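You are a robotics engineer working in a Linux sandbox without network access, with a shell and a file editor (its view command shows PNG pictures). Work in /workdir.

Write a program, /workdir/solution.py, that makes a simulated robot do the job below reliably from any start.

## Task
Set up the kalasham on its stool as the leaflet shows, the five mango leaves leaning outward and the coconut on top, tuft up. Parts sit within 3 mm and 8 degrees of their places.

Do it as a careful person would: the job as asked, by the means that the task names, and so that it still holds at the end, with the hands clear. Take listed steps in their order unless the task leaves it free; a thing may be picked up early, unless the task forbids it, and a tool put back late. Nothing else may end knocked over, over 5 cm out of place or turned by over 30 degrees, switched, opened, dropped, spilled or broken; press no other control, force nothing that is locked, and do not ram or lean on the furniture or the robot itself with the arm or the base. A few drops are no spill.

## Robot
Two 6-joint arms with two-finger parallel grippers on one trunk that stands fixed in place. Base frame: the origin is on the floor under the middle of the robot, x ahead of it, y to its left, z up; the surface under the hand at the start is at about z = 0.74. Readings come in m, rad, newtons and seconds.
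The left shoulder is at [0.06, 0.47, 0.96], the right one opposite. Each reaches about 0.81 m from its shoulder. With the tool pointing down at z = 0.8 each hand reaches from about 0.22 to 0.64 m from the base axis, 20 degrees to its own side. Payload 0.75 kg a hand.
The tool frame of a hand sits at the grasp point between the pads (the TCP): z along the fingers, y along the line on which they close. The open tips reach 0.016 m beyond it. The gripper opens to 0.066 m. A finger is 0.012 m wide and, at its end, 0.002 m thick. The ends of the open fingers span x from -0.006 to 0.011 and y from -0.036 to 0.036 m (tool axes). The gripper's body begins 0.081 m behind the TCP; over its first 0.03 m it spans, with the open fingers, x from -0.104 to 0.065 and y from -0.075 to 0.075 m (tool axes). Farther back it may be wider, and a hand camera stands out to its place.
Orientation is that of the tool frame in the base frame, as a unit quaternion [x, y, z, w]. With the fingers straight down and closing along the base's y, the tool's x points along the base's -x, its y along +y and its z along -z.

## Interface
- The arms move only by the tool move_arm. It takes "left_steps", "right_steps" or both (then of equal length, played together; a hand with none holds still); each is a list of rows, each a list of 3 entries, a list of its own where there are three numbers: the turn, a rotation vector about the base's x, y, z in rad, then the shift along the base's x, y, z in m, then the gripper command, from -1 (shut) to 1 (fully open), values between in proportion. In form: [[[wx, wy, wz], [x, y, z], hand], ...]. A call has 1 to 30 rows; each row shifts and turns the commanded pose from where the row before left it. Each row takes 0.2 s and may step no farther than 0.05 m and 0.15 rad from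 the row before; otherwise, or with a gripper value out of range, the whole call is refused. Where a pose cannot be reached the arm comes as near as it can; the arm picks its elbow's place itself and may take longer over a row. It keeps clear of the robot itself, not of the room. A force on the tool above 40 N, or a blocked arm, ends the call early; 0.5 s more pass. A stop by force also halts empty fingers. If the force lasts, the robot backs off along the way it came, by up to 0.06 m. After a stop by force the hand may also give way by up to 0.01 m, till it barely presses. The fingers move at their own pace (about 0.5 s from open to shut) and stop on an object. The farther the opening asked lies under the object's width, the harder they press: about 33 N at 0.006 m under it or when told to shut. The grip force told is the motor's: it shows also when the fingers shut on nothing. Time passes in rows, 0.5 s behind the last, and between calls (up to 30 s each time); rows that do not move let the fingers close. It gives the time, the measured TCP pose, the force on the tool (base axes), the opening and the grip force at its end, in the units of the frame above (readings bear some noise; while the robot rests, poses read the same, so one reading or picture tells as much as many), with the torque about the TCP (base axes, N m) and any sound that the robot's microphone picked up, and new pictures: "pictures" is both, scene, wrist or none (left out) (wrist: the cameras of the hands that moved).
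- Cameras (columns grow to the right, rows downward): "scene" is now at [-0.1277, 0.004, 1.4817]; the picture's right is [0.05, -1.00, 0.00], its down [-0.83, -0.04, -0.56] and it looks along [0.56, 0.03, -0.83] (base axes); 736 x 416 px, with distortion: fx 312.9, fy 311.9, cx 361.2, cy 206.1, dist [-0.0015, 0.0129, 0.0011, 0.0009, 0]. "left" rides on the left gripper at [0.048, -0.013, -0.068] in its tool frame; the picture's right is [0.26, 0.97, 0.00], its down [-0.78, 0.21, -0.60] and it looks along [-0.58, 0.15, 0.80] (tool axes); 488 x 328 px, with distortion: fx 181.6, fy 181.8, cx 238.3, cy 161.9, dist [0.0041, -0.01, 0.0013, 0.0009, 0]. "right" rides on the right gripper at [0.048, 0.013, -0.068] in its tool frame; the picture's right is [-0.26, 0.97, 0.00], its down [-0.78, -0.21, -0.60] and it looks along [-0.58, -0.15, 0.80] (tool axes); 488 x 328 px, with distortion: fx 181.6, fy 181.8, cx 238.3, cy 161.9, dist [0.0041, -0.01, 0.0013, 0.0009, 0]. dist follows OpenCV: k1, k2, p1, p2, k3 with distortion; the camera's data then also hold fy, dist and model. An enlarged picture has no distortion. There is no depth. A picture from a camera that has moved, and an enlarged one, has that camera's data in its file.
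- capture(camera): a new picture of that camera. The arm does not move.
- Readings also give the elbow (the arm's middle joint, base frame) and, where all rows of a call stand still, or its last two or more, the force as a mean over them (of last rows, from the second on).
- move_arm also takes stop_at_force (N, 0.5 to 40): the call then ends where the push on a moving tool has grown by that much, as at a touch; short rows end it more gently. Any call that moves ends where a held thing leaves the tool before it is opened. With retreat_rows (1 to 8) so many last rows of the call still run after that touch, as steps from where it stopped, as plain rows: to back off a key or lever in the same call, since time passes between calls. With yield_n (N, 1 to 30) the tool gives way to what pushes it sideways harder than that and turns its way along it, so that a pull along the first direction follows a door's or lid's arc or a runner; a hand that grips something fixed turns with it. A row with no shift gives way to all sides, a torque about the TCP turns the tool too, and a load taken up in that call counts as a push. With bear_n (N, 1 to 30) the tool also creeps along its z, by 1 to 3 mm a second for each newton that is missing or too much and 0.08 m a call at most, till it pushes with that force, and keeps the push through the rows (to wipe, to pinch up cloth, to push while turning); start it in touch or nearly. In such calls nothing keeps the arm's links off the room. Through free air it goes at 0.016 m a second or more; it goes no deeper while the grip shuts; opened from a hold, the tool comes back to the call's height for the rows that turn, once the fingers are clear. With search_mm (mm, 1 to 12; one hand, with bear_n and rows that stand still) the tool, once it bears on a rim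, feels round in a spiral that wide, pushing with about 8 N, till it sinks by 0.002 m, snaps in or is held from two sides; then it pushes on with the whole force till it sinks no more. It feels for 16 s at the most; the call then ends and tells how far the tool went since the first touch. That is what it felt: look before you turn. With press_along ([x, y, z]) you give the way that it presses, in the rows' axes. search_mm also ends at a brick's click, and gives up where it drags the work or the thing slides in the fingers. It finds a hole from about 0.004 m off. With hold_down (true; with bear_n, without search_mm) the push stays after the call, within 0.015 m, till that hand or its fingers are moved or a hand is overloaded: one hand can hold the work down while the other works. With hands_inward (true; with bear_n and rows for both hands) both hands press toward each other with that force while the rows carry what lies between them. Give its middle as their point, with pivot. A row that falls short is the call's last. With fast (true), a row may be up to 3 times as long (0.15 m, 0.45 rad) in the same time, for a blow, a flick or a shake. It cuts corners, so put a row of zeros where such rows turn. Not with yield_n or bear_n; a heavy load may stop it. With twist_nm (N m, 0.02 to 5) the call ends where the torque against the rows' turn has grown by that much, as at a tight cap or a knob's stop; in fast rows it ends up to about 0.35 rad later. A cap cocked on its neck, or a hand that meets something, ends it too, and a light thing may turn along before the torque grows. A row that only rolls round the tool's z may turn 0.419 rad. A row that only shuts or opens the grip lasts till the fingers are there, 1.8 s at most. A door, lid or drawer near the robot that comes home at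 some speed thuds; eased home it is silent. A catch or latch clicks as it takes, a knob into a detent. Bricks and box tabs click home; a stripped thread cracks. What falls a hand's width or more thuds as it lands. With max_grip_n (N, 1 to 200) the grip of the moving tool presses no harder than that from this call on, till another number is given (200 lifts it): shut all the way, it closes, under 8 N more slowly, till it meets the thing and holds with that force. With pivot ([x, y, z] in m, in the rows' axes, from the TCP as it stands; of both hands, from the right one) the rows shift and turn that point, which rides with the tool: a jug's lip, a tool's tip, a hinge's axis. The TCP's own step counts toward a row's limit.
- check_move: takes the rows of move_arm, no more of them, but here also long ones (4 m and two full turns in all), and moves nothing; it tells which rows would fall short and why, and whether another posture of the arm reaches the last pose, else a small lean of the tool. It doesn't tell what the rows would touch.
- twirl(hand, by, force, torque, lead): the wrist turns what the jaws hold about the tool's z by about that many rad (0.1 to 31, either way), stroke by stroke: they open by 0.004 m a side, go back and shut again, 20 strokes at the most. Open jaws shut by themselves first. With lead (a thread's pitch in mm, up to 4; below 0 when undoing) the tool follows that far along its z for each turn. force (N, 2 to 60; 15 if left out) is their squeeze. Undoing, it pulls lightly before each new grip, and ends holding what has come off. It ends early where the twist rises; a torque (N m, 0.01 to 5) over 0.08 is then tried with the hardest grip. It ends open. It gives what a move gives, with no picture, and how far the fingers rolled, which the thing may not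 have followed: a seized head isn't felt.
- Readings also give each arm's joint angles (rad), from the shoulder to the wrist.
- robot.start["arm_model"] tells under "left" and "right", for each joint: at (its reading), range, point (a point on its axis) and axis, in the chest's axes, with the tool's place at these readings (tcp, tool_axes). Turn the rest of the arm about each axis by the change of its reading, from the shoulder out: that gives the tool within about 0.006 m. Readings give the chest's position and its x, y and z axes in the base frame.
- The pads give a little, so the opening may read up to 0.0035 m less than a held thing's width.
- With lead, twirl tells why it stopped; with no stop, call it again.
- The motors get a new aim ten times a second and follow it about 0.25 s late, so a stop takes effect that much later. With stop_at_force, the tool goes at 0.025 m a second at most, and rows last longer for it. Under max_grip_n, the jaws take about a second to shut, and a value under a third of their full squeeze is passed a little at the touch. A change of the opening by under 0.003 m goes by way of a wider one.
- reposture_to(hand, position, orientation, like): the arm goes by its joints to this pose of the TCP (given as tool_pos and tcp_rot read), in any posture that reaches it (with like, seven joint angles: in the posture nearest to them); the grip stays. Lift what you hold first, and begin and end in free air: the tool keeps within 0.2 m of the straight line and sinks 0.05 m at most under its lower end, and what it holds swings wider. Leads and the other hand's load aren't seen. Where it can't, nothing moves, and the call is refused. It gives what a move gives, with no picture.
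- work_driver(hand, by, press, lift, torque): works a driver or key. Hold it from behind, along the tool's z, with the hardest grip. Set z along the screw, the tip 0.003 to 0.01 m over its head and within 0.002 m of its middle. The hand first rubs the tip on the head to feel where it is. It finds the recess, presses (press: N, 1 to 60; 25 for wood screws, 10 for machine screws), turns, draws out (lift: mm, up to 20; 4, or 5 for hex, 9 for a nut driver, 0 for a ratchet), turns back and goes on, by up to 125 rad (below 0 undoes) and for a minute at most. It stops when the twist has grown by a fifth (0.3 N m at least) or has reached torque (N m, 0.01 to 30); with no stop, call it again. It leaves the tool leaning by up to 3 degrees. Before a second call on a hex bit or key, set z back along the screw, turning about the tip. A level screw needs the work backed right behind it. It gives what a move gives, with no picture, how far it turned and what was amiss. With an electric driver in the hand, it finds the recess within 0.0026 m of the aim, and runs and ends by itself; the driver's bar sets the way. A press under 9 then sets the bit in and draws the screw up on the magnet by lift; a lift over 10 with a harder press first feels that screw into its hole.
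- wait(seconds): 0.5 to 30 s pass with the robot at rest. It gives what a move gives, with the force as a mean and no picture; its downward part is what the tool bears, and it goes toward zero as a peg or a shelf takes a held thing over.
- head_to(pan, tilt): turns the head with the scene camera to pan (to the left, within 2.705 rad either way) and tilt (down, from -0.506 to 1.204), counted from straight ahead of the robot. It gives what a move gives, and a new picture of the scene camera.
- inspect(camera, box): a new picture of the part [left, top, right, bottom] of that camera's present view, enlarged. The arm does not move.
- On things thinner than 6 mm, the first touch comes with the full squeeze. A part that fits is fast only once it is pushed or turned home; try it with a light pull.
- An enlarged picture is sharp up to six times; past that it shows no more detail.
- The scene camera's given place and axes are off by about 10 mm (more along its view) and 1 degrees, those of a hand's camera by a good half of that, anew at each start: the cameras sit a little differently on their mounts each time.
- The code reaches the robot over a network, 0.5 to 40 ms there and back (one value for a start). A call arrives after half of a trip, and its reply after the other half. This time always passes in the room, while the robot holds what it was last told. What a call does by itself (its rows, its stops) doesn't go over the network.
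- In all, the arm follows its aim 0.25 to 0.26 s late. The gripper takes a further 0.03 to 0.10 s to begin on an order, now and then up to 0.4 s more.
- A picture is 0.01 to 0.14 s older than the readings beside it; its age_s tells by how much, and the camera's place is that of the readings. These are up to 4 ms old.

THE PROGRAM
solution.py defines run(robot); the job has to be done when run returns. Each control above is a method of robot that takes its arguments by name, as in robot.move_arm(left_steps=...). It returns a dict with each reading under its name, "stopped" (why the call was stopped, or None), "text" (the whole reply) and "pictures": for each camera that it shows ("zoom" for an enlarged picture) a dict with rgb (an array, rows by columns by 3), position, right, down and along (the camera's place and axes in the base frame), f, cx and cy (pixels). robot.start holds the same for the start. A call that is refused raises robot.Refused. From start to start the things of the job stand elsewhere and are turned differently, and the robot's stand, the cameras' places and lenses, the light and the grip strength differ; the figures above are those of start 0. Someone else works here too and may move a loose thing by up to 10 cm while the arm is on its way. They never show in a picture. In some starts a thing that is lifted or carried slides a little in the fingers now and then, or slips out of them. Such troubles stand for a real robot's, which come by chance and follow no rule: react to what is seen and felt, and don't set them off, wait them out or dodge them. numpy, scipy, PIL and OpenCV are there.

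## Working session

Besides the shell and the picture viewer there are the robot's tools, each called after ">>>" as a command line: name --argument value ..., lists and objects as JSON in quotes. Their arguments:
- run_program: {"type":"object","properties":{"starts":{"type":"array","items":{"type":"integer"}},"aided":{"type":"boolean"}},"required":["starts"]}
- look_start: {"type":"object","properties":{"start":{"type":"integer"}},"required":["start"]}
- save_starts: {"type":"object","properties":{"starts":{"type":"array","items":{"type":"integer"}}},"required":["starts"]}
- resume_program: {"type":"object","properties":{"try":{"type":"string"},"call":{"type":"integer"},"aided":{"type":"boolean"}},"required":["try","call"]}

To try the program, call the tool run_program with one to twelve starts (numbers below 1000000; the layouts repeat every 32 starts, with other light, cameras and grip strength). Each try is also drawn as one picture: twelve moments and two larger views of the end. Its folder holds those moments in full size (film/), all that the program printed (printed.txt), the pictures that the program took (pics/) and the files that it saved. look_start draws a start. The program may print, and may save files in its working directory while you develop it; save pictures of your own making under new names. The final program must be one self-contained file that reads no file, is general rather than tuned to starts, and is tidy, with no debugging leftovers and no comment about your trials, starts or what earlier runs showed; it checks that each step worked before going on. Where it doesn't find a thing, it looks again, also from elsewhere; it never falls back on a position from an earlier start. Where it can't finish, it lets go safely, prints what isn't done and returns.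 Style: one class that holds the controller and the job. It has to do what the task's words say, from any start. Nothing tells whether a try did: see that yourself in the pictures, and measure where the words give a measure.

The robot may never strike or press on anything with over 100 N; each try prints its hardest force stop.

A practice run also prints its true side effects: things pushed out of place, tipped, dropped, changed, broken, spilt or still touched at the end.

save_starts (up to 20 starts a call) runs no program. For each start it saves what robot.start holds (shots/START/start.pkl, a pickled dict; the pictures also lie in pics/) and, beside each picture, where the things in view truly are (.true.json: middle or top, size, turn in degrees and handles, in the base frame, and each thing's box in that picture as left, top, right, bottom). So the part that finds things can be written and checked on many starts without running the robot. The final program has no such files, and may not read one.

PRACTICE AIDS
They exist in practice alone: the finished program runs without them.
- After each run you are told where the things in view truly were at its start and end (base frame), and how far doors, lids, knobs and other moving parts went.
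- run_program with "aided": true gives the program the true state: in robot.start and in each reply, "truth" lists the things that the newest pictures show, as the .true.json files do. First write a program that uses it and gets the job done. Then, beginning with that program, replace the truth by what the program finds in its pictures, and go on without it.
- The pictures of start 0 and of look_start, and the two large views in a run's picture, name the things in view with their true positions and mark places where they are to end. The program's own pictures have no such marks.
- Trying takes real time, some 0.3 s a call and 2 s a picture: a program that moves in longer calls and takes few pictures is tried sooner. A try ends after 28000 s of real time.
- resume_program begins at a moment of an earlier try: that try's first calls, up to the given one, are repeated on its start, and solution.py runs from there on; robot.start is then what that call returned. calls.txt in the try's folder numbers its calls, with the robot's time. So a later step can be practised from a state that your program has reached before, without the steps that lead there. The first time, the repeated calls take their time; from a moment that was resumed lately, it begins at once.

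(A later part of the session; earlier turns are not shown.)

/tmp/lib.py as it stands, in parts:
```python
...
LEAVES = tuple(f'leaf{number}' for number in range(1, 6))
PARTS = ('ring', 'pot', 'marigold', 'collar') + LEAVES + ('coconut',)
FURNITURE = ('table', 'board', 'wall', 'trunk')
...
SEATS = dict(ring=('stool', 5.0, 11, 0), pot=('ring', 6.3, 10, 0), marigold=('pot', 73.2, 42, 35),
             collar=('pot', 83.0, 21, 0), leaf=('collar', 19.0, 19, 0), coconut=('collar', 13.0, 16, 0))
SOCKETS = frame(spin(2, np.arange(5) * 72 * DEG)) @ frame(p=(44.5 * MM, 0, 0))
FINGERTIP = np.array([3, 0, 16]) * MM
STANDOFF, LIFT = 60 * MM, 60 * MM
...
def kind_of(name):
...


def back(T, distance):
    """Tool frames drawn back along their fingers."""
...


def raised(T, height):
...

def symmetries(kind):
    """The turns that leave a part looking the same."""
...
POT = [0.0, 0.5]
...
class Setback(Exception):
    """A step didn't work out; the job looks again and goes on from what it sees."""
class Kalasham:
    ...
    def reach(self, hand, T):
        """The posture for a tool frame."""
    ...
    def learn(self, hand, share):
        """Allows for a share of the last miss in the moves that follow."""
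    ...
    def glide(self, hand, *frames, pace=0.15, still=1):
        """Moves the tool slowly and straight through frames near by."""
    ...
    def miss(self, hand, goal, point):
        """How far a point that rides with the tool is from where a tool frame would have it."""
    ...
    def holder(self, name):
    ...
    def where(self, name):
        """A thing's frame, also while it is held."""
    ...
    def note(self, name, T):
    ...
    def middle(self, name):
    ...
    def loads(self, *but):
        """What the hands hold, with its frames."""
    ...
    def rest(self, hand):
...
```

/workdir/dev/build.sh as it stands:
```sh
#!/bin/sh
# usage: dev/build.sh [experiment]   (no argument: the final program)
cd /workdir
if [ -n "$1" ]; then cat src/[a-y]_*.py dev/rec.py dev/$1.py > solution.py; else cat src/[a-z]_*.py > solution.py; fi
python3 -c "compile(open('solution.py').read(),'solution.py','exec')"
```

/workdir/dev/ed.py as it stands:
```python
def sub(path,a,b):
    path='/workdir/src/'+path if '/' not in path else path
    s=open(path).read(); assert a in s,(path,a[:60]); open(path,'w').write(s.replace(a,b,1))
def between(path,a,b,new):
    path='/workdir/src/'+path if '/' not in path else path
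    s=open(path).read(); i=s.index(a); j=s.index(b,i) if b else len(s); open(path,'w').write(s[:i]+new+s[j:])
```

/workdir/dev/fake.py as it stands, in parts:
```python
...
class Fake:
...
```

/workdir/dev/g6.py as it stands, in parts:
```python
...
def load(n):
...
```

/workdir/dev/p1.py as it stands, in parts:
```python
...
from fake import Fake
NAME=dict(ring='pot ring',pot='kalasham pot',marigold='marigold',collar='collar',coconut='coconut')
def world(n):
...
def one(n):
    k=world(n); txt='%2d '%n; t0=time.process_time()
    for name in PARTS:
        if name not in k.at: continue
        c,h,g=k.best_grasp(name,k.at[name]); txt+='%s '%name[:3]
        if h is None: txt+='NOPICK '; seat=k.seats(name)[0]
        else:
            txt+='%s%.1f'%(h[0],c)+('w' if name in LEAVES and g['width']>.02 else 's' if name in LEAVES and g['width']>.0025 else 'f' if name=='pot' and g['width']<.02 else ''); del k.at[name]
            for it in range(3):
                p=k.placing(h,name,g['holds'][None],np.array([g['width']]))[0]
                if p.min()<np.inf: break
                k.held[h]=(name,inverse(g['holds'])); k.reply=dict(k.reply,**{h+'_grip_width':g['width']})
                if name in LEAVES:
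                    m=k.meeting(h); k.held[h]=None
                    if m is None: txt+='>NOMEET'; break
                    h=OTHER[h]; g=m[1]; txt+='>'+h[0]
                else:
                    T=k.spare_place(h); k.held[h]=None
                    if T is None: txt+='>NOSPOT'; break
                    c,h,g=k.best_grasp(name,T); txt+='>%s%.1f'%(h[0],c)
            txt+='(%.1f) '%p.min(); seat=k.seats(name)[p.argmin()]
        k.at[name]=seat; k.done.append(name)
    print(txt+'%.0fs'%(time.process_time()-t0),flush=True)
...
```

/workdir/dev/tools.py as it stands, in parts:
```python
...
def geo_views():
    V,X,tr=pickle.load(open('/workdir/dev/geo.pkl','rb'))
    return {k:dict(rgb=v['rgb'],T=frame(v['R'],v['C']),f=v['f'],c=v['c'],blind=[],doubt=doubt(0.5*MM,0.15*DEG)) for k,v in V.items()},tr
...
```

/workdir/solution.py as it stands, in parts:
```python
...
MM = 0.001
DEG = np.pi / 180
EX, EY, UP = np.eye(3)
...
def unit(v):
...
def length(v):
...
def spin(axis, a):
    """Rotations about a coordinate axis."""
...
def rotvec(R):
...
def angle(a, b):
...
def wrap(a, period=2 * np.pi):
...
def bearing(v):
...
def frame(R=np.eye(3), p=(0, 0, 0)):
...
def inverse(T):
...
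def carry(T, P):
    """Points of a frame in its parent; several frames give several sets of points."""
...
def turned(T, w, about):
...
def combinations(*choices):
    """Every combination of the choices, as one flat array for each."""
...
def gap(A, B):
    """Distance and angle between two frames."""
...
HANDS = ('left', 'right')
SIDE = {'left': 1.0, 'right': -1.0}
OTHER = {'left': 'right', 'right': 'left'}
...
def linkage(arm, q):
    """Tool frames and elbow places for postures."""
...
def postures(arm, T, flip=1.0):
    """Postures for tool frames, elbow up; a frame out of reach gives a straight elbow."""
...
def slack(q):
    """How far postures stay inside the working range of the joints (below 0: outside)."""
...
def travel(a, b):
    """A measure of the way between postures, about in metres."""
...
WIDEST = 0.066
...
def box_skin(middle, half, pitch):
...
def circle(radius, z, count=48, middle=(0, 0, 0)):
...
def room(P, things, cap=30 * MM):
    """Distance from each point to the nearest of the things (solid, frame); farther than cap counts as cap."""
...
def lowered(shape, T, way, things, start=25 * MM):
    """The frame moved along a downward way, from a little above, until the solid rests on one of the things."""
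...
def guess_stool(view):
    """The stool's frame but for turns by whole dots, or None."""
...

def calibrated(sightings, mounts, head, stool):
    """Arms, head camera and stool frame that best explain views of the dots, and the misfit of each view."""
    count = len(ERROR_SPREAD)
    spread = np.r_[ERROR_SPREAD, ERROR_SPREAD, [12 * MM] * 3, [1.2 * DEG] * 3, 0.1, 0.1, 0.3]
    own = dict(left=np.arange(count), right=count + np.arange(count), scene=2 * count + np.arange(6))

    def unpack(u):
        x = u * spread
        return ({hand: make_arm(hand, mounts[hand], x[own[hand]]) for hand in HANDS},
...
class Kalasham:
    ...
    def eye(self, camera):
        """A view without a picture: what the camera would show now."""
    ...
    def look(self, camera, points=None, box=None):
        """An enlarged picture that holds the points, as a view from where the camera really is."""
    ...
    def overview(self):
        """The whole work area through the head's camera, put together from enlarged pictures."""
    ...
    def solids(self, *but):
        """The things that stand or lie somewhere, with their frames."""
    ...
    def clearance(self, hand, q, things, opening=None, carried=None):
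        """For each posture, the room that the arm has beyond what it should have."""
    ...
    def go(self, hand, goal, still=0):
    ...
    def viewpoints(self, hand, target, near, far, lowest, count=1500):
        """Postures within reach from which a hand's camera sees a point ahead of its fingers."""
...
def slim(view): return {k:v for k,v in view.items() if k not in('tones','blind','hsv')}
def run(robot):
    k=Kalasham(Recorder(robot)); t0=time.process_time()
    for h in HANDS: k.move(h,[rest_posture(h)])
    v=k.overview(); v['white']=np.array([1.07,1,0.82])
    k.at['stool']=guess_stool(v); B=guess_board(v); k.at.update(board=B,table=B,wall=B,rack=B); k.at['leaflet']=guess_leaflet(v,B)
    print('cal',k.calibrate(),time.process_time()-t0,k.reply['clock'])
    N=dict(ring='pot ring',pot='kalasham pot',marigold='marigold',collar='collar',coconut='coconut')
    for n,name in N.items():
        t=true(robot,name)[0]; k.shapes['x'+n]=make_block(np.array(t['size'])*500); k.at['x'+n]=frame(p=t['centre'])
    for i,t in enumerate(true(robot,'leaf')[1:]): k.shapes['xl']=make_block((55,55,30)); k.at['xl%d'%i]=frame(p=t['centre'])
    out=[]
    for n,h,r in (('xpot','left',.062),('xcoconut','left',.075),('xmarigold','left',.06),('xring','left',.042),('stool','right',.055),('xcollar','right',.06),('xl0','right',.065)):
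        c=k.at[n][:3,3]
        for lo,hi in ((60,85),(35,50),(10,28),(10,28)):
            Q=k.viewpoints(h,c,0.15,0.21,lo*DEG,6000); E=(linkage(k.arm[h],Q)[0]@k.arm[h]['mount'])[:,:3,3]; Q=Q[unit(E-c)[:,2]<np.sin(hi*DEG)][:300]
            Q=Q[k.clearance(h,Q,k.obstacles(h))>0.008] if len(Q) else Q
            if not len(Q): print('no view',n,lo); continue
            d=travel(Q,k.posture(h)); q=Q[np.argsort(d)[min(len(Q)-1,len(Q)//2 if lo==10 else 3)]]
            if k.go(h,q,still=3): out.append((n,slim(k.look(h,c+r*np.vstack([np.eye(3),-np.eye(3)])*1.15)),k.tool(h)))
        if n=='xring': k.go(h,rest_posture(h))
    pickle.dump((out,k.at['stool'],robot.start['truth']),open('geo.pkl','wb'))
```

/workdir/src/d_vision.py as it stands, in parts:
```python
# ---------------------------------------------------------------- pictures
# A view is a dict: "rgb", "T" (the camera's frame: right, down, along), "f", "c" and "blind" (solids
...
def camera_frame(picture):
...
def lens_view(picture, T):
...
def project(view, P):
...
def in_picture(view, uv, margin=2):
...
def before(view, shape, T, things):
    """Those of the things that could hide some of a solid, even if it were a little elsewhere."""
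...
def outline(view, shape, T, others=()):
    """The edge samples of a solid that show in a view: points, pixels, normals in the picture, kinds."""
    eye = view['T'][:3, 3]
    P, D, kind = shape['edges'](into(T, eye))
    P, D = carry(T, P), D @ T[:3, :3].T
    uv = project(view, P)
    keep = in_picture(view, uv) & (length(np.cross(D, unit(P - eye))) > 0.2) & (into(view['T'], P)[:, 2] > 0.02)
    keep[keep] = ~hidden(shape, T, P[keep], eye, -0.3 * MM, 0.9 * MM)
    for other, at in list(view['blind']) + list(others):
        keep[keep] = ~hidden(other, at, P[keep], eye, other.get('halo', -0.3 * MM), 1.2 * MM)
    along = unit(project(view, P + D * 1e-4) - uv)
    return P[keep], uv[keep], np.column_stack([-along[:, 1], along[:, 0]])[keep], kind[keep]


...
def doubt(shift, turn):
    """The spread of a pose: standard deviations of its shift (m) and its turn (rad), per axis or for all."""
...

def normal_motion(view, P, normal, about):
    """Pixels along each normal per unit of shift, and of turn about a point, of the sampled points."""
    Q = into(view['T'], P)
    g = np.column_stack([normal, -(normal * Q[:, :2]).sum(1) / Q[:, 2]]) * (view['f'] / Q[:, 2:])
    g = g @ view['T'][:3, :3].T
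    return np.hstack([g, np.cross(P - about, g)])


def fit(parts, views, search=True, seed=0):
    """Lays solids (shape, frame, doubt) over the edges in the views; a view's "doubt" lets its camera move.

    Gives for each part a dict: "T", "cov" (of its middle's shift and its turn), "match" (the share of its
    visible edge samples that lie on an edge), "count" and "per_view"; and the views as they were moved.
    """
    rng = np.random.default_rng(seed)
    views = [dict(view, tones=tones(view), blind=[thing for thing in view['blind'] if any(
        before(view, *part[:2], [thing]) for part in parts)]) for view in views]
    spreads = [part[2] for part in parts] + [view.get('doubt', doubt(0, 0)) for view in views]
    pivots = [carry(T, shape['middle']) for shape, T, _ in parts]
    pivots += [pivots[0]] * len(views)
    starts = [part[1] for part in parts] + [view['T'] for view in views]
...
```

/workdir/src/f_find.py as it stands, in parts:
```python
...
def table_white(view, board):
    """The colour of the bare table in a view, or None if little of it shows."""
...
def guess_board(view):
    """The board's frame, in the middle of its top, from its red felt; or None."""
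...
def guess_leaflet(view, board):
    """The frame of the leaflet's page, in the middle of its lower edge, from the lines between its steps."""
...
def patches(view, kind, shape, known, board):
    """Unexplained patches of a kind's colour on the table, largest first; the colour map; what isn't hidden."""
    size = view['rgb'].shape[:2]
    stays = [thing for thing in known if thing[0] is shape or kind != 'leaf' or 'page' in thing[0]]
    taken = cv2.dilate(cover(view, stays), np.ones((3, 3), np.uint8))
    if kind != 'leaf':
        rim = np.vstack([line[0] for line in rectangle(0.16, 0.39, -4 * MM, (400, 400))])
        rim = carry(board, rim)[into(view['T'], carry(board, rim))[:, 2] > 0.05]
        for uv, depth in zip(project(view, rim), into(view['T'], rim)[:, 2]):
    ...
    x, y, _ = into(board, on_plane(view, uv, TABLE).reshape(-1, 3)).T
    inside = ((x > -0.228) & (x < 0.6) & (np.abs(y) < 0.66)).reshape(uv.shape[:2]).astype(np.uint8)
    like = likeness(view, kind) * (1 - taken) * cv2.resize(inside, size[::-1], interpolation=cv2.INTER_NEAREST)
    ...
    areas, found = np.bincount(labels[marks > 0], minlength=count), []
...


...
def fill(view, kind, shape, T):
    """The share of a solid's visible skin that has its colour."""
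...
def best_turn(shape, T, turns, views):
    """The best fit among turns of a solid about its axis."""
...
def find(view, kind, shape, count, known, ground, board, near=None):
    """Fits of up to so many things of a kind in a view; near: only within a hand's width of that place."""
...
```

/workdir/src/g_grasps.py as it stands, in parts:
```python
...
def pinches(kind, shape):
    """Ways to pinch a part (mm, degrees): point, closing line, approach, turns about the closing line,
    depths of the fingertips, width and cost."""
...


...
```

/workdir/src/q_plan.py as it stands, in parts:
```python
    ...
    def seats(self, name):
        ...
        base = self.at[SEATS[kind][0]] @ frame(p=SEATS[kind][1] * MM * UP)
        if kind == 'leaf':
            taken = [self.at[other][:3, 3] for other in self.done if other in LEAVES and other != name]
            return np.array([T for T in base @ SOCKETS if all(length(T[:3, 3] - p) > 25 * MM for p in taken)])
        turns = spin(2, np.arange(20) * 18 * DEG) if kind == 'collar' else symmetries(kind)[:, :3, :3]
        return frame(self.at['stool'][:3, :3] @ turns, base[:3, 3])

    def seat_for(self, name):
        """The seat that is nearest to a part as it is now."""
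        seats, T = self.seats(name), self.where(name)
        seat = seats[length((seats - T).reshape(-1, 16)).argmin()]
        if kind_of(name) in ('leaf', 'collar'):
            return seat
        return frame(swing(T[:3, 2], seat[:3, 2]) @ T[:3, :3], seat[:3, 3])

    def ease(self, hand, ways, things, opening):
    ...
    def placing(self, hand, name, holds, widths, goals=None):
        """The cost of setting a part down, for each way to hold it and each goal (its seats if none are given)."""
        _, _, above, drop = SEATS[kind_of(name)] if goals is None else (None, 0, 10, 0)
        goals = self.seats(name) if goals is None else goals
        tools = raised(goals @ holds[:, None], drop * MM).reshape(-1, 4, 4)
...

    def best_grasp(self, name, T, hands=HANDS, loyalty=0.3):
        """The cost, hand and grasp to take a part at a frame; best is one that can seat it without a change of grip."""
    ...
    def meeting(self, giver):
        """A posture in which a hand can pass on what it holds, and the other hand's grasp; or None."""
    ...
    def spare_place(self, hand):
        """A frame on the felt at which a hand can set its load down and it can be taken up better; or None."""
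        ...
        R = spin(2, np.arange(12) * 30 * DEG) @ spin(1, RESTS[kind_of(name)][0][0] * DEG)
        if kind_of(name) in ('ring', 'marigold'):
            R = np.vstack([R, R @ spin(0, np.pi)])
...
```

```bash
cd /workdir
python3 - <<'E'
import sys; sys.path.insert(0,'/workdir/dev')
from ed import *
between('q_plan.py',"        if kind == 'leaf':\n            taken","    def seat_for",'''        if kind == 'leaf':
            taken = [self.at[other][:3, 3] for other in self.done if other in LEAVES and other != name]
            return np.array([T for T in base @ SOCKETS if all(length(T[:3, 3] - p) > 25 * MM for p in taken)])
        # One socket is to face the robot, as nearly as can be with a leaf pointing to a side of the stool.
        facing = spin(2, np.pi + wrap(bearing(self.at['stool'][:3, 0]), 18 * DEG))
        return frame(facing @ symmetries(kind)[:, :3, :3], base[:3, 3])

    def next_seats(self, name):
        """The seats to choose from now: the far sockets come first, as other leaves would bar the way to them."""
        seats = self.seats(name)
        far = seats[:, 0, 3] > self.at['collar'][0, 3] + 20 * MM if name in LEAVES else np.zeros(len(seats), bool)
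        return seats[far] if far.any() else seats

''')
sub('q_plan.py',"goals = self.seats(name) if goals is None else goals","goals = self.next_seats(name) if goals is None else goals")
sub('f_find.py',"(x > -0.228)","(x > -0.222)")
sub('/workdir/dev/p1.py',"seat=k.seats(name)[p.argmin()]","seat=k.next_seats(name)[p.argmin()]")
sub('/workdir/dev/p1.py',"seat=k.seats(name)[0]","seat=k.next_seats(name)[0]")
E
cat > src/p_look.py <<'E'
    # ------------------------------------------------------------ finding and measuring

    def ground(self):
        return [(self.shape(name), self.at[name]) for name in ('table', 'board', 'rack', 'stand', 'stool')]

    def views(self, cameras, points, *but):
        """Enlarged views of the points, with all that could hide something but the named things."""
        things = self.solids(*FURNITURE, *but) + self.loads(*but)
        return [dict(view, blind=view['blind'] + things, doubt=VIEW_DOUBT[view['camera'] != 'scene'])
                for view in (self.look(camera, points) for camera in cameras)]

    def extent(self, name, margin=10 * MM):
        P = carry(self.where(name), self.shape(name)['sparse'])
        return np.vstack([P + margin * way for way in np.vstack([np.eye(3), -np.eye(3)])])

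    def rated(self, name, result, views):
        """A fit with its "worth": how well edges and colour agree with it."""
        counts = np.array([count for _, count in result['per_view']]) + 1e-6
        colour = [fill(view, kind_of(name), self.shape(name), result['T']) if name in PARTS else 1 for view in views]
        return dict(result, worth=result['match'] * np.sqrt(np.average(colour, weights=counts)) * min(result['count'] / 40, 1))

    def measure(self, spreads, views, tries=2):
        """Fits things (name: doubt) to views and notes those that are there. Gives the worth of each fit."""
        parts, best = [(self.shape(name), self.where(name), spread) for name, spread in spreads.items()], None
        for attempt in range(tries):
            results, moved = fit(parts, views, seed=attempt)
            results = [self.rated(name, result, moved) for name, result in zip(spreads, results)]
            if best is None or results[0]['worth'] > best[0]['worth']:
                best = results
            if best[0]['worth'] > 0.6:
                break
        for name, result in zip(spreads, best):
            if result['worth'] > SURE:
                self.note(name, result['T'])
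        return [result['worth'] for result in best]

    def see(self, view, kind, near=None):
        """Notes the loose parts of a kind that a view shows, in place of those it should have shown. Gives their names."""
        loose = [name for name in PARTS if kind_of(name) == kind and name not in self.done and not self.holder(name)]
        for name in loose:
            if name in self.at and (near is None or kind != 'leaf' or length(self.middle(name) - near) < 0.09):
                del self.at[name]
        missing = [name for name in loose if name not in self.at]
        known = self.solids(*FURNITURE) + self.loads()
        found = find(view, kind, self.shapes[kind], len(missing), known, self.ground(), self.at['board'], near)
        for name, result in zip(missing, found):
            self.note(name, result['T'])
        return missing[:len(found)]

    def survey(self, view, kinds=('coconut', 'pot', 'collar', 'marigold', 'ring', 'leaf')):
        view = dict(view, T=self.head, white=self.white['scene'])
        for kind in kinds:
            self.see(view, kind)

    def furnish(self, view):
        """Notes the board, and what stands by it, from the head's overview."""
        view = dict(view, T=self.head, white=self.white.get('scene', np.array([1.07, 1, 0.82])))
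        board = guess_board(view)
        if board is None:
            raise Setback('the board is not in sight')
        (result,), _ = fit([(self.shapes['board'], board, doubt([4 * MM, 4 * MM, 0], [0, 0, DEG]))], [view])
        board = result['T']
        self.at.update(board=board, table=board, wall=board, rack=board, stand=board @ frame(p=(0.08, 0.31, 0.009)),
                       leaflet=guess_leaflet(view, board))
        for camera in ('scene',) + HANDS:
            white = table_white(view if camera == 'scene' else lens_view(self.lens[camera], camera_frame(self.lens[camera])), board)
            self.white[camera] = self.white.get('scene', view['white']) if white is None else white

    def prepare(self):
        """Finds the board and the stool, calibrates on it and finds the parts."""
        for hand in HANDS:
            self.rest(hand)
        view = self.overview()
        self.furnish(view)
        stool = guess_stool(view)
        if stool is None:
            raise Setback('the stool is not in sight')
        self.at['stool'] = stool
        if not self.calibrate():
            raise Setback('the cameras could not be calibrated on the stool')
        self.furnish(view)
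        stool = self.at['stool']
        turned_stool = best_turn(self.shapes['stool'], stool, np.arange(4) * 22.5, [dict(view, T=self.head)])['T']
        self.at['stool'] = stool @ frame(spin(2, 22.5 * DEG * np.round(bearing((inverse(stool) @ turned_stool)[:3, 0]) / (22.5 * DEG))))
        self.survey(view)

    def look_down(self, spot):
        """A view of a place on the table from the nearer hand, or None."""
        for hand in sorted(HANDS, key=lambda hand: -SIDE[hand] * spot[1]):
            if self.held[hand]:
                continue
            self.opening[hand] = WIDEST
            q = self.viewpoints(hand, spot, 0.18, 0.24, 35 * DEG)[:200]
            q = q[self.clearance(hand, q, self.solids()) > 10 * MM]
            eyes = (linkage(self.arm[hand], q)[0] @ self.arm[hand]['mount'])[:, :3, 3]
            others = [thing for thing in self.solids(*FURNITURE) if length(carry(thing[1], thing[0]['middle']) - spot) > 0.04]
            free = room(np.linspace(spot + 20 * MM * UP, eyes, 14), others).min(0)
            worth = np.minimum(free, 0.02) * 30 + 2 * unit(eyes - spot)[:, 2] - 0.5 * travel(q, self.wanted[hand])
            if len(q):
                self.rest(OTHER[hand])
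                self.go(hand, q[worth.argmax()], still=3)
                return self.look(hand, spot + box_skin(0, np.array([0.12, 0.12, 0.02]), 1))
        return None

    def locate(self, name):
        """Looks at a loose part from close by. Gives the names of the parts of its kind that lie there."""
        spot = self.middle(name)
        view = self.look_down(spot)
        if view is None:
            return [name]
        found = self.see(view, kind_of(name), spot)
        if found:
            head, = self.views(['scene'], np.vstack([self.extent(other) for other in found]), *found)
        for other in found:
            others = [thing for thing in self.solids(*FURNITURE, other)]
            self.measure({other: doubt(2.5 * MM, 4 * DEG)},
                         [dict(view, blind=view['blind'] + others, doubt=VIEW_DOUBT[1]),
                          dict(head, blind=head['blind'] + [(self.shape(x), self.at[x]) for x in found if x != other])], 1)
        return found

    def search(self, name):
        """Looks for a part that isn't where it was: with the head, then along the table with the hands."""
        for hand in HANDS:
            self.rest(hand)
        self.survey(self.overview(), [kind_of(name)])
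        for y, x in zip(*combinations((-0.3, -0.45, -0.15, 0.0, 0.15, 0.3, 0.45), (0.09, -0.09))):
            if any(kind_of(other) == kind_of(name) and other in self.at and other not in self.done for other in PARTS):
                return
            spot = carry(self.at['board'], (x, y, 0))
            view = self.look_down(spot)
            if view is not None:
                self.see(view, kind_of(name), spot)
        raise Setback(f'the {kind_of(name)} is not to be found')

    def watch(self, hand, parts, focus, things):
        """Takes a hand to where its camera adds most to the head's view of parts (shape, frame) near a point."""
        self.opening[hand] = WIDEST
        q = self.viewpoints(hand, focus, 0.16, 0.26, 8 * DEG, 3000)[:300]
        q = q[self.clearance(hand, q, things + parts) > 12 * MM]
        if not len(q):
            return False
        head = dict(self.eye('scene'), f=1500, c=np.zeros(2), wide=True)

        def insight(view, blind):
            view = dict(view, blind=blind)
            gains = []
            for shape, T in parts:
                others = before(view, shape, T, blind + [part for part in parts if part[1] is not T])
                P, _, normal, _ = outline(dict(view, blind=[]), shape, T, others)
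                J = normal_motion(view, P, normal, focus)[:, :3] * np.exp(-length(P - focus) / 0.05)[:, None] * MM
                gains.append(J.T @ J)
            return np.array(gains)

        best = (np.inf, None)
        eyes = linkage(self.arm[hand], q)[0] @ self.arm[hand]['mount']
        lines = np.linspace(focus + 0.25 * (eyes[:, :3, 3] - focus), eyes[:, :3, 3], 12)
        promise = (np.sin(angle(eyes[:, :3, 3] - focus, self.head[:3, 3] - focus)) + 20 * room(lines, things).min(0)
                   - 0.3 * travel(q, self.wanted[hand]) + self.random.uniform(0, 0.3, len(q)))
        for i in np.argsort(-promise)[:12]:
            limbs = self.limbs(hand, q[i], WIDEST)
            gains = insight(head, things + limbs) + insight(dict(head, T=eyes[i], f=500), things + limbs[:1])
            cost = np.sqrt(np.trace(np.linalg.inv(gains + 0.1 * np.eye(3)), axis1=1, axis2=2).sum())
            best = min(best, (cost + 0.05 * travel(q[i], self.wanted[hand]), i))
        self.go(hand, q[best[1]], still=3)
        return True

E
cat > src/r_skills.py <<'E'
    # ------------------------------------------------------------ taking, passing and setting down

    def approach(self, hand, name, grasp):
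        """Brings the open fingers before a part and looks at it again with that hand's camera."""
        self.opening[hand] = grasp['opening']
        self.go(hand, self.reach(hand, back(self.where(name) @ grasp['at'], STANDOFF)), still=3)
        own, head = self.views((hand, 'scene'), self.extent(name), name)
        worth, = self.measure({name: doubt(3 * MM, 4 * DEG)}, [dict(own, doubt=doubt(0, 0)), dict(head, doubt=VIEW_DOUBT[1])])
        if worth < SURE:
            raise Setback(f'the {kind_of(name)} is not where it was')

    def pinch(self, hand, tool, grasp):
        """Goes in to a tool frame and shuts the fingers."""
        self.opening[hand] = grasp['opening']
        self.settle(hand, back(tool, 22 * MM), tool, limit=1.1 * MM)
        self.glide(hand, back(tool, 11 * MM), tool, still=2)
        self.grip(hand, 0)
        if not -6 * MM < self.width(hand) - grasp['width'] < 6 * MM:
            width = self.width(hand)
            self.let_go(hand, grasp['opening'])
            raise Setback(f'the fingers shut to {width / MM:.0f} mm instead of {grasp["width"] / MM:.0f}')

    def let_go(self, hand, opening):
        """Opens the fingers and draws them back."""
        if self.held[hand] is not None:
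            name = self.held[hand][0]
            if self.held[OTHER[hand]] is None or self.held[OTHER[hand]][0] != name:
                self.at[name] = self.where(name)
        self.held[hand] = None
        self.grip(hand, opening)
        tool = linkage(self.arm[hand], self.wanted[hand])[0]
        way = np.array([back(tool, far * MM) for far in (10, 20, 32, 45)])
        self.glide(hand, *way[slack(postures(self.arm[hand], way)) > -0.05], pace=0.25)

    def take(self, name):
        """Picks a loose part up. Gives the hand that holds it."""
        _, hand, grasp = self.best_grasp(name, self.at[name])
        for _ in range(3):
            if hand is None:
                raise Setback(f'there is no way to grasp the {kind_of(name)}')
            self.rest(OTHER[hand])
            self.approach(hand, name, grasp)
            seen = self.at[name]
            sunk = lowered(self.shape(name), seen, -UP, self.ground())[2, 3] - seen[2, 3]
            sunk = sunk if -3 * MM < sunk < 6 * MM else 0
            self.at[name] = raised(seen, sunk)
            looker, (_, hand, grasp) = hand, self.best_grasp(name, self.at[name], loyalty=3)
            if hand == looker and travel(postures(self.arm[hand], back(seen @ grasp['at'], STANDOFF)), self.wanted[hand]) < 0.1:
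                break
        else:
            raise Setback(f'no grasp of the {kind_of(name)} stays possible')
        self.pinch(hand, seen @ grasp['at'], grasp)
        if name in self.done:
            self.done.remove(name)
        del self.at[name]
        self.held[hand] = (name, inverse(grasp['holds']))
        tool = self.tool(hand)
        self.glide(hand, raised(tool, 20 * MM), raised(tool, LIFT), pace=0.25, still=3)
        self.learn(hand, 0.7)
        if not self.check_load(hand):
            self.glide(hand, raised(tool, 20 * MM), raised(tool, 3 * MM), pace=0.25)
            self.let_go(hand, grasp['opening'])
            raise Setback(f'the {kind_of(name)} is not in the hand as it should be')
        return hand

    def check_load(self, hand):
        """Measures how a part lies in the fingers. Gives whether it was seen there."""
        name, G = self.held[hand]
        tool, shape = self.tool(hand), self.shape(name)
        tips = carry(tool, FINGERTIP)
        views = self.views((hand, 'scene'), self.extent(name, 30 * MM), name)
        views = [dict(views[0], doubt=doubt(0.3 * MM, 0)), dict(views[1], doubt=VIEW_DOUBT[1])]
        best = dict(worth=0)
        for swung in (0, 18, -18, 36, -36, 60, -60, 90, -90):
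            T = turned(tool @ G, tool[:3, 1] * swung * DEG, tips)
            spread = swinging(tool, carry(T, shape['middle']), 2 * MM, 7 * DEG)
            (result,), moved = fit([(shape, T, spread)], views)
            best = max(best, self.rated(name, result, moved), key=lambda item: item['worth'])
            if best['worth'] > 0.55:
                break
        if best['worth'] > SURE:
            self.note(name, best['T'])
        return best['worth'] > SURE

    def pass_over(self, giver):
        """Passes a leaf to the other hand. Gives whether a way to do so was found."""
        name, taker = self.held[giver][0], OTHER[giver]
        plan = self.meeting(giver)
        if plan is None:
            return False
        q, grasp = plan
        self.rest(taker)
        self.go(giver, q, still=3)
        self.approach(taker, name, grasp)
        self.pinch(taker, self.where(name) @ grasp['at'], grasp)
        self.held[taker] = (name, inverse(grasp['holds']))
        self.let_go(giver, self.width(giver) + 12 * MM)
        self.rest(giver)
        if not self.check_load(taker):
            raise Setback('the leaf was not passed on as it should be')
        return True

    def put_down(self, hand):
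        """Sets a hand's load down on the felt."""
        name, G = self.held[hand]
        goal = self.spare_place(hand)
        if goal is None:
            raise Setback(f'there is no place to put the {kind_of(name)} down')
        tool = goal @ inverse(G)
        self.go(hand, self.reach(hand, raised(tool, 40 * MM)), still=3)
        self.settle(hand, raised(tool, 12 * MM), tool, limit=2 * MM)
        self.glide(hand, raised(tool, -MM), still=2)
        self.let_go(hand, self.width(hand) + 10 * MM)

    def fitting_views(self, name, cameras):
        """Views of a part together with what it is to sit on."""
        support = SEATS[kind_of(name)][0]
        points = np.vstack([self.extent(name, 8 * MM), self.extent(support, 5 * MM)])
        return self.views(cameras, points, name, support)

    def place(self, hand, seat):
        """Lines a held part up over its seat, by what two cameras see, lowers it and lets it go."""
        name, watcher = self.held[hand][0], OTHER[hand]
        shape = self.shape(name)
        support, _, above, drop = SEATS[kind_of(name)]

        def tool_at(height):
            return raised(seat, height * MM) @ inverse(self.held[hand][1])

        self.go(hand, self.reach(hand, tool_at(above + 30)), still=2)
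        arm = [limb for height in (above + 30, drop) for limb in self.limbs(hand, self.reach(hand, tool_at(height)))]
        arm += self.limbs(hand, self.reach(hand, back(tool_at(drop), 45 * MM)))[1:]
        parts = [(shape, raised(seat, above * MM)), (self.shape(support), self.at[support])]
        focus = carry(raised(seat, (above - 4) * MM), UP * shape['skin'][:, 2].min())
        cameras = ('scene', watcher) if self.watch(watcher, parts, focus, self.solids(support) + arm) else ('scene', hand)
        for attempt in range(6):
            height, point = above + (14 if attempt == 0 else 0), self.held[hand][1][:3, 3]
            self.settle(hand, tool_at(height), tool_at(drop), point, (2.5 if attempt == 0 else 0.8) * MM)
            spreads = {name: doubt(2.5 * MM, 4 * DEG) if attempt == 0 else doubt(1.5 * MM, 2 * DEG),
                       support: doubt(1.5 * MM, 0.3 * DEG if support in ('stool', 'ring') else DEG)}
            if min(self.measure(spreads, self.fitting_views(name, cameras))) < SURE:
                raise Setback(f'the {kind_of(name)} and the {support} cannot be made out together')
            seat = self.seat_for(name)
            T = self.where(name)
            if attempt and length((T - seat)[:2, 3]) < (0.8 + 0.15 * attempt) * MM and gap(T, seat)[1] < 2.5 * DEG:
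                break
        self.glide(hand, tool_at((above + drop) / 2), tool_at(drop), pace=0.12, still=2)
        self.let_go(hand, self.width(hand) + 10 * MM)
        return cameras

    def seated(self, name, cameras):
        """Measures a part on its support. Gives whether it sits well."""
        support = SEATS[kind_of(name)][0]
        self.at[name] = self.seat_for(name)
        spreads = {name: doubt(3 * MM, 5 * DEG), support: doubt(MM, 0.3 * DEG if support in ('stool', 'ring') else DEG)}
        worth, _ = self.measure(spreads, self.fitting_views(name, cameras), 3)
        T, seat = self.at[name], self.seat_for(name)
        far = max(length(carry(T, point) - carry(seat, point)) for point in (0 * UP, self.shape(name)['middle']))
        return worth > SURE and far < 2.5 * MM and gap(T, seat)[1] < 5 * DEG

E
cat > src/t_job.py <<'E'
    # ------------------------------------------------------------ the job

    def fetch(self, name):
        """Gets the part, or one like it, into a hand."""
        alike = [other for other in PARTS if kind_of(other) == kind_of(name) and other not in self.done]
        if not any(other in self.at for other in alike):
            self.search(name)
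        for _ in range(2):
            alike = [other for other in alike if other in self.at]
            if not alike:
                raise Setback(f'the {kind_of(name)} is not where it was')
            name = min(alike, key=lambda other: self.best_grasp(other, self.at[other])[0]) if len(alike) > 1 else alike[0]
            if _ == 0:
                alike = self.locate(name)
        self.take(name)

    def advance(self, name):
        """Takes the job one step toward having a part in its place."""
        hand = next((hand for hand in HANDS if self.held[hand]), None)
        if hand is None:
            return self.fetch(name)
        name, G = self.held[hand]
        cost, = self.placing(hand, name, inverse(G)[None], np.array([self.width(hand)]))
        if cost.min() < np.inf:
            cameras = self.place(hand, self.next_seats(name)[cost.argmin()])
            if not self.seated(name, cameras):
                raise Setback(f'the {kind_of(name)} does not sit well')
            self.done.append(name)
        elif name not in LEAVES or not self.pass_over(hand):
            self.put_down(hand)

E
cat >> src/d_vision.py <<'E'
E
python3 - <<'E'
import sys; sys.path.insert(0,'/workdir/dev')
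from ed import *
sub('d_vision.py',"def normal_motion",'''def swinging(tool, middle, shift, turn):
    """The spread of a part that may slide between the pads and swing about the line on which they close."""
    R, arm = tool[:3, :3], middle - carry(tool, FINGERTIP)
    turns = R * [turn / 2, turn, turn / 2]
    return np.block([[R * [shift, shift / 2, shift], np.cross(turns.T, arm).T], [np.zeros((3, 3)), turns]])


# How far the head's camera and a hand's may be from where they are thought to be.
VIEW_DOUBT = (doubt(0.5 * MM, 0.1 * DEG), doubt(1.5 * MM, 0.3 * DEG))
SURE = 0.3


def normal_motion''')
sub('d_vision.py',"keep = in_picture(view, uv) & (length","keep = (in_picture(view, uv) | ('wide' in view)) & (length")
E
cat > dev/rec.py <<'E'


# ======== development harness
import pickle, time, sys, os, traceback, copy
np.set_printoptions(precision=3, suppress=True, linewidth=170)
TRUE=dict(ring='pot ring',pot='kalasham pot',marigold='marigold',collar='collar',coconut='coconut',leaf='mango',stool='stool')
STATE=('arm','head','mount','nominal','at','held','opening','wanted','drag','aim','white','done','reply','lens','random')
class Recorder:
    def __init__(s,robot):
        s.robot=robot; s.start=robot.start; s.Refused=robot.Refused; s.n=0; s.file=open('log.pkl','wb'); s.truth={}; s.keep(robot.start); s.put('start',{},robot.start)
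    def keep(s,r):
        if r.get('truth'): s.truth=r['truth']
    def put(s,name,kw,r):
        r=dict(r); r['pictures']={c:{k:v for k,v in p.items() if k!='rgb'} for c,p in r.get('pictures',{}).items()}
        pickle.dump((name,kw,r),s.file); s.file.flush()
    def __getattr__(s,name):
        def call(**kw):
            r=getattr(s.robot,name)(**kw); s.n+=1; s.put(name,kw,r); s.keep(r)
            odd=[l for l in r.get('text','').split('\n') if 'reach' in l or 'sound' in l or 'hear' in l or 'microphone' in l]
            if r.get('stopped') or odd: print('!! call',s.n,r.get('stopped'),odd)
            return r
        return call
def true(robot,name): return [t for t in robot.start['truth'] if name in t['name']]
def slim(view): return {k:v for k,v in view.items() if k not in('tones','blind','hsv')}
def drawn(view,items,size=330):
    im=np.ascontiguousarray(view['rgb'][...,::-1]); al=[outline(view,sh,T,[it for j,it in enumerate(items) if j!=k]) for k,(sh,T) in enumerate(items)]
    a=np.vstack([project(view,carry(T,sh['sparse'])) for sh,T in items]); a=np.clip(a,0,im.shape[1::-1]); c=(a.min(0)+a.max(0))/2; h=max((a.max(0)-a.min(0)).max()/2*1.25,20); k=size/2/h
    im=cv2.warpAffine(im,np.column_stack([k*np.eye(2),size/2-k*c]),(size,size),flags=cv2.INTER_CUBIC)
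    for P,uv,n,kind in al:
        for p in uv: cv2.circle(im,tuple(int(x*16) for x in (p-c)*k+size/2),12,(255,255,0),-1,cv2.LINE_AA,4)
    return im
class Dev(Kalasham):
    def say(s,*a): print('%4d %4.0fs'%(s.robot.n,s.reply['clock']),*a,flush=True)
    def state(s):
        d={k:getattr(s,k) for k in vars(s) if k not in('robot','shapes','grasps')}; d['reply']={k:v for k,v in s.reply.items() if k!='pictures'}
        d['lens']={c:dict(p,rgb=np.zeros(p['rgb'].shape[:2]+(0,),np.uint8)) for c,p in s.lens.items()}; return d
    def snap(s,tag,*args):
        os.makedirs('snap',exist_ok=True); pickle.dump((s.state(),args),open('snap/%04d_%s.pkl'%(s.robot.n,tag),'wb'))
    def versus(s,name):
        t=[x for x in s.robot.truth if TRUE.get(kind_of(name),'?') in x['name']]
        if not t or not(name in s.at or s.holder(name)): return ''
        c=s.middle(name)+getattr(s,'gauge',0); x=min(t,key=lambda x:length(c-x['centre'])); T=s.where(name)
        return 'err%s tilt %.0f/%d'%(((c-x['centre'])*1000).round().astype(int),angle(T[:3,2],UP)/DEG,x['tilt'])
    def picture(s,tag,names,views):
        items=[(s.shape(n),s.where(n)) for n in names if n in s.at or s.holder(n)]
        if items: os.makedirs('fits',exist_ok=True); cv2.imwrite('fits/%04d_%s.jpg'%(s.robot.n,tag),np.hstack([drawn(v,items) for v in views]),[1,88])
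    def rated(s,name,result,views):
        r=super().rated(name,result,views); s.__dict__.setdefault('_r',[]).append((r,views)); return r
    def state(s,f=state):
        d=f(s); d.pop('_r',None); return d
    def best_rated(s,step=1):
        r=s.__dict__.pop('_r'); i=max(range(0,len(r),step),key=lambda i:r[i][0]['worth']); return r[i:i+step],len(r)//step
    def measure(s,spreads,views,*a):
        old={n:s.where(n) for n in spreads}; s.snap('measure',spreads); w=super().measure(spreads,views,*a); R,tries=s.best_rated(len(spreads))
        for n,(r,v) in zip(spreads,R): s.say('  fit',n,'%.2f'%r['worth'],' '.join('%.2f/%d'%x for x in r['per_view']),'moved %.1fmm %.1f°'%(length(carry(old[n],s.shape(n)['middle'])-carry(r['T'],s.shape(n)['middle']))*1000,angle(old[n][:3,2],r['T'][:3,2])/DEG),s.versus(n))
        s.picture(list(spreads)[0],spreads,R[0][1]); return w
    def check_load(s,hand):
        name,G=s.held[hand]; s.snap('load',hand); ok=super().check_load(hand); ((r,v),),tries=s.best_rated(); D=inverse(s.tool(hand))@r['T']
        s.say('  load',name,'%.2f'%r['worth'],' '.join('%.2f/%d'%x for x in r['per_view']),'tries',tries,'shift',((carry(D@inverse(G),FINGERTIP)-FINGERTIP)*1000).round(1),'turn',(rotvec((D@inverse(G))[:3,:3])/DEG).round(),'w %.1f'%(s.width(hand)*1000),s.versus(name))
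        s.picture('load',[name],v); return ok
    def see(s,view,kind,near=None):
        s.snap('see',kind,near); f=super().see(view,kind,near); s.say('  see',kind,view['camera'],[n+' '+s.versus(n) for n in f]); s.picture('see'+kind,f,[view]); return f
    def settle(s,hand,goal,onward,point=FINGERTIP,*a,**k):
        n=s.robot.n; super().settle(hand,goal,onward,point,*a,**k); s.say('  settle x%d'%(s.robot.n-n),(s.miss(hand,goal,point)*1000).round(1))
    def grip(s,hand,opening):
        goal=linkage(s.arm[hand],s.wanted[hand])[0]; a=s.miss(hand,goal,FINGERTIP); super().grip(hand,opening)
        s.say('  grip',hand,'miss',(a*1000).round(1),'->',(s.miss(hand,goal,FINGERTIP)*1000).round(1),'w %.1f'%(s.width(hand)*1000),'F',s.reply[hand+'_finger_force'],'lean %.0f'%(angle(goal[:3,2],-UP)/DEG))
    def approach(s,hand,name,g): s.say('approach',hand,name,'w%.0f'%(g['width']*1000),'tip',(carry(g['at'],FINGERTIP)*1000).round(),'cost %.1f'%g['cost']); super().approach(hand,name,g)
    def place(s,hand,seat): s.say('place',hand,s.held[hand][0]); return super().place(hand,seat)
    def put_down(s,hand): s.say('put down',hand); return super().put_down(hand)
    def pass_over(s,hand): s.say('pass',hand); return super().pass_over(hand)
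    def seated(s,name,*a):
        ok=super().seated(name,*a); T,S=s.at[name],s.seat_for(name); s.say('SEATED' if ok else 'NOT SEATED',name,((T-S)[:3,3]*1000).round(1),'%.1f°'%(gap(T,S)[1]/DEG)); return ok
    def calibrate(s):
        ok=super().calibrate(); t=[x for x in s.robot.start.get('truth',[]) if 'stool' in x['name']]
        if t: s.gauge=np.r_[(t[0]['centre']-s.at['stool'][:3,3])[:2],0]
        s.say('calibrated',ok,getattr(s,'gauge',None)); return ok
    def advance(s,name): s.snap('advance',name); return super().advance(name)
E
cat > dev/t1.py <<'E'
def run(robot):
    POT[:]=[0,3] if int(robot.start['pictures']['scene']['f']*100)%2 else [3,0]
    k=Dev(Recorder(robot)); t0=time.process_time(); k.prepare(); fails=0
    while fails<2 and len(k.done)<4:
        try: k.advance([n for n in PARTS if n not in k.done][0])
        except Setback as e: k.say('SETBACK',e); fails+=1
    k.say('cpu',time.process_time()-t0)
E
sed -i 's/^def run(robot)/def run(robot)/' dev/t1.py; dev/build.sh t1; python3 -m pyflakes solution.py 2>&1 | head; grep -n "def slim" -A1 solution.py | head -3
```

```text
python3.13: No module named pyflakes
2035:def slim(view): return {k:v for k,v in view.items() if k not in('tones','blind','hsv')}
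2036-def drawn(view,items,size=330):
```

```bash
cd /workdir; cat > dev/dry.py <<'E'
"runs the job on a kinematic stand-in with blank pictures, to catch slips of the pen"
import p1, tools
from p1 import *
exec(compile(open('/workdir/dev/rec.py').read(),'rec.py','exec'),tools.__dict__)
from tools import Dev, Recorder, os
def inspect(s,camera,box):
    p=dict(s.start['pictures'][camera]); z=p['rgb'].shape[1]/(box[2]-box[0])
    p.update(rgb=np.full_like(p['rgb'],100),f=p['f']*z,cx=(p['cx']-box[0])*z,cy=(p['cy']-box[1])*z); return dict(pictures=dict(zoom=p))
Fake.inspect=inspect
class Dry(Dev):
    def rated(s,name,result,views): r=super().rated(name,result,views); r['worth']=1; return r
    def see(s,view,kind,near=None): return [n for n in PARTS if kind_of(n)==kind and n in s.at and n not in s.done and length(s.middle(n)-near)<.09]
    def asked(s,hand,q): return linkage(s.nominal[hand],q)[0]
    def pinch(s,hand,tool,grasp): s.gw=grasp['width']; super().pinch(hand,tool,grasp)
    def grip(s,hand,opening): super().grip(hand,opening or s.gw)
tools.fit=lambda parts,views,search=True,seed=0:([dict(T=p[1],match=1,count=50,per_view=[(1,25)]*len(views)) for p in parts],views)
def dry(n,quiet=False):
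    w=world(n); os.makedirs('/tmp/dry',exist_ok=True); f=Fake('runs/011_start34'); os.chdir('/tmp/dry')
    k=Dry(Recorder(f)); k.at=w.at; k.robot.truth={}; k.white={c:np.ones(3) for c in k.lens}; fails=0; t0=time.process_time(); log=[]
    k.snap=k.picture=lambda *a:None
    if quiet: k.say=lambda *a:log.append(a[0])
    for h in HANDS: k.rest(h)
    for step in range(40):
        todo=[x for x in PARTS if x not in k.done]
        if not todo or fails>3: break
        try: k.advance(todo[0])
        except Setback as e: print(n,'SETBACK',todo[0],e); fails+=1
    os.chdir('/workdir'); print(n,'done',len(k.done),'clock %.0f'%k.reply['clock'],'calls',k.robot.n,'cpu %.0f'%(time.process_time()-t0),'pass',log.count('pass'),'put',log.count('put down'),flush=True)
def quiet(n): dry(n,True)
if __name__=='__main__':
    cv2.setNumThreads(1); A=[int(a) for a in sys.argv[1:]]
    if len(A)==1: dry(A[0])
    else:
        from multiprocessing import Pool
        Pool(2).map(quiet,A or range(32),1)
E
export OMP_NUM_THREADS=1 OPENBLAS_NUM_THREADS=1; python3 dev/dry.py 0 2>&1 | grep -v "fit\|settle" | tail -40
```

```text
 144  188s   grip right miss [-0.  0. -0.] -> [-0.  0. -0.] w 34.1 F 0.0 lean 50
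 147  190s   load leaf1 1.00 1.00/25 1.00/25 tries 1 shift [-0.  0. -0.] turn [-0.  0. -0.] w 34.1 err[-30  80 106] tilt 0/66
 147  190s place right leaf1
 157  205s   grip right miss [ 0. -0.  0.] -> [ 0. -0.  0.] w 44.1 F 0.0 lean 50
 160  206s SEATED leaf1 [0. 0. 0.] 0.0°
 164  213s approach right leaf2 w2 tip [ 9. -6. 39.] cost 0.1
 170  223s   grip right miss [-0.  0.  0.] -> [-0.  0.  0.] w 2.0 F 0.0 lean 45
 173  225s   load leaf2 1.00 1.00/25 1.00/25 tries 1 shift [-0. -0. -0.] turn [0. 0. 0.] w 2.0 err[-79  42  66] tilt 66/58
 173  225s place right leaf2
 184  247s   grip right miss [ 0. -0.  0.] -> [ 0. -0.  0.] w 12.0 F 0.0 lean 90
 187  248s SEATED leaf2 [0. 0. 0.] 0.0°
 191  258s approach right leaf4 w34 tip [22.  0. 51.] cost 1.2
 197  264s   grip right miss [-0. -0.  0.] -> [-0. -0.  0.] w 34.1 F 0.0 lean 26
 200  266s   load leaf4 1.00 1.00/25 1.00/25 tries 1 shift [0. 0. 0.] turn [-0.  0. -0.] w 34.1 err[ 10 -10  60] tilt 55/55
 200  266s pass right
 202  277s approach left leaf4 w2 tip [41. -6. 73.] cost 0.6
 208  286s   grip left miss [ 0.  0. -0.] -> [ 0.  0. -0.] w 2.0 F 0.0 lean 73
 209  287s   grip right miss [0. 0. 0.] -> [0. 0. 0.] w 46.1 F 0.0 lean 46
 213  292s   load leaf4 1.00 1.00/25 1.00/25 tries 1 shift [0. 0. 0.] turn [0. 0. 0.] w 2.0 err[ 47 -55 228] tilt 39/55
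 213  292s place left leaf4
 223  305s   grip left miss [ 0. -0. -0.] -> [ 0. -0. -0.] w 12.0 F 0.0 lean 80
 226  306s SEATED leaf4 [0. 0. 0.] 0.0°
 230  313s approach right leaf3 w2 tip [10. -5. 41.] cost 1.1
 237  325s   grip right miss [0. 0. 0.] -> [0. 0. 0.] w 2.0 F 0.0 lean 34
 240  327s   load leaf3 1.00 1.00/25 1.00/25 tries 1 shift [-0.  0. -0.] turn [-0. -0. -0.] w 2.0 err[ 1 17 70] tilt 80/66
 240  327s pass right
 243  340s approach left leaf3 w2 tip [41.  6. 73.] cost 0.6
 250  351s   grip left miss [ 0. -0. -0.] -> [ 0. -0. -0.] w 2.0 F 0.0 lean 85
 251  352s   grip right miss [ 0.  0. -0.] -> [ 0.  0. -0.] w 14.0 F 0.0 lean 83
 256  361s   load leaf3 1.00 1.00/25 1.00/25 tries 1 shift [ 0. -0.  0.] turn [-0.  0.  0.] w 2.0 err[ 79 259 147] tilt 156/55
 256  361s place left leaf3
 268  388s   grip left miss [ 0.  0. -0.] -> [ 0.  0. -0.] w 12.0 F 0.0 lean 80
 271  390s SEATED leaf3 [0. 0. 0.] 0.0°
 275  399s approach left coconut w28 tip [  7.   2. 112.] cost 0.0
 281  408s   grip left miss [ 0.  0. -0.] -> [ 0.  0. -0.] w 28.0 F 0.0 lean 45
 284  410s   load coconut 1.00 1.00/25 1.00/25 tries 1 shift [0. 0. 0.] turn [ 0. -0.  0.] w 28.0 err[ 88 135  51] tilt 0/0
 284  410s place left coconut
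 294  426s   grip left miss [ 0. -0.  0.] -> [ 0. -0.  0.] w 38.0 F 0.0 lean 45
 297  428s SEATED coconut [0. 0. 0.] 0.0°
0 done 10 clock 428 calls 297 cpu 28 pass 0 put 0
```

```bash
cd /workdir; dev/build.sh t1; for n in 32 37 39 41; do python3 -c "
import json,glob
print(int(json.load(open(glob.glob('runs/009_start$n/pics/000_scene.json')[0])).get('f',0)*100)%2)"; done
```

```text
0
1
0
0
```

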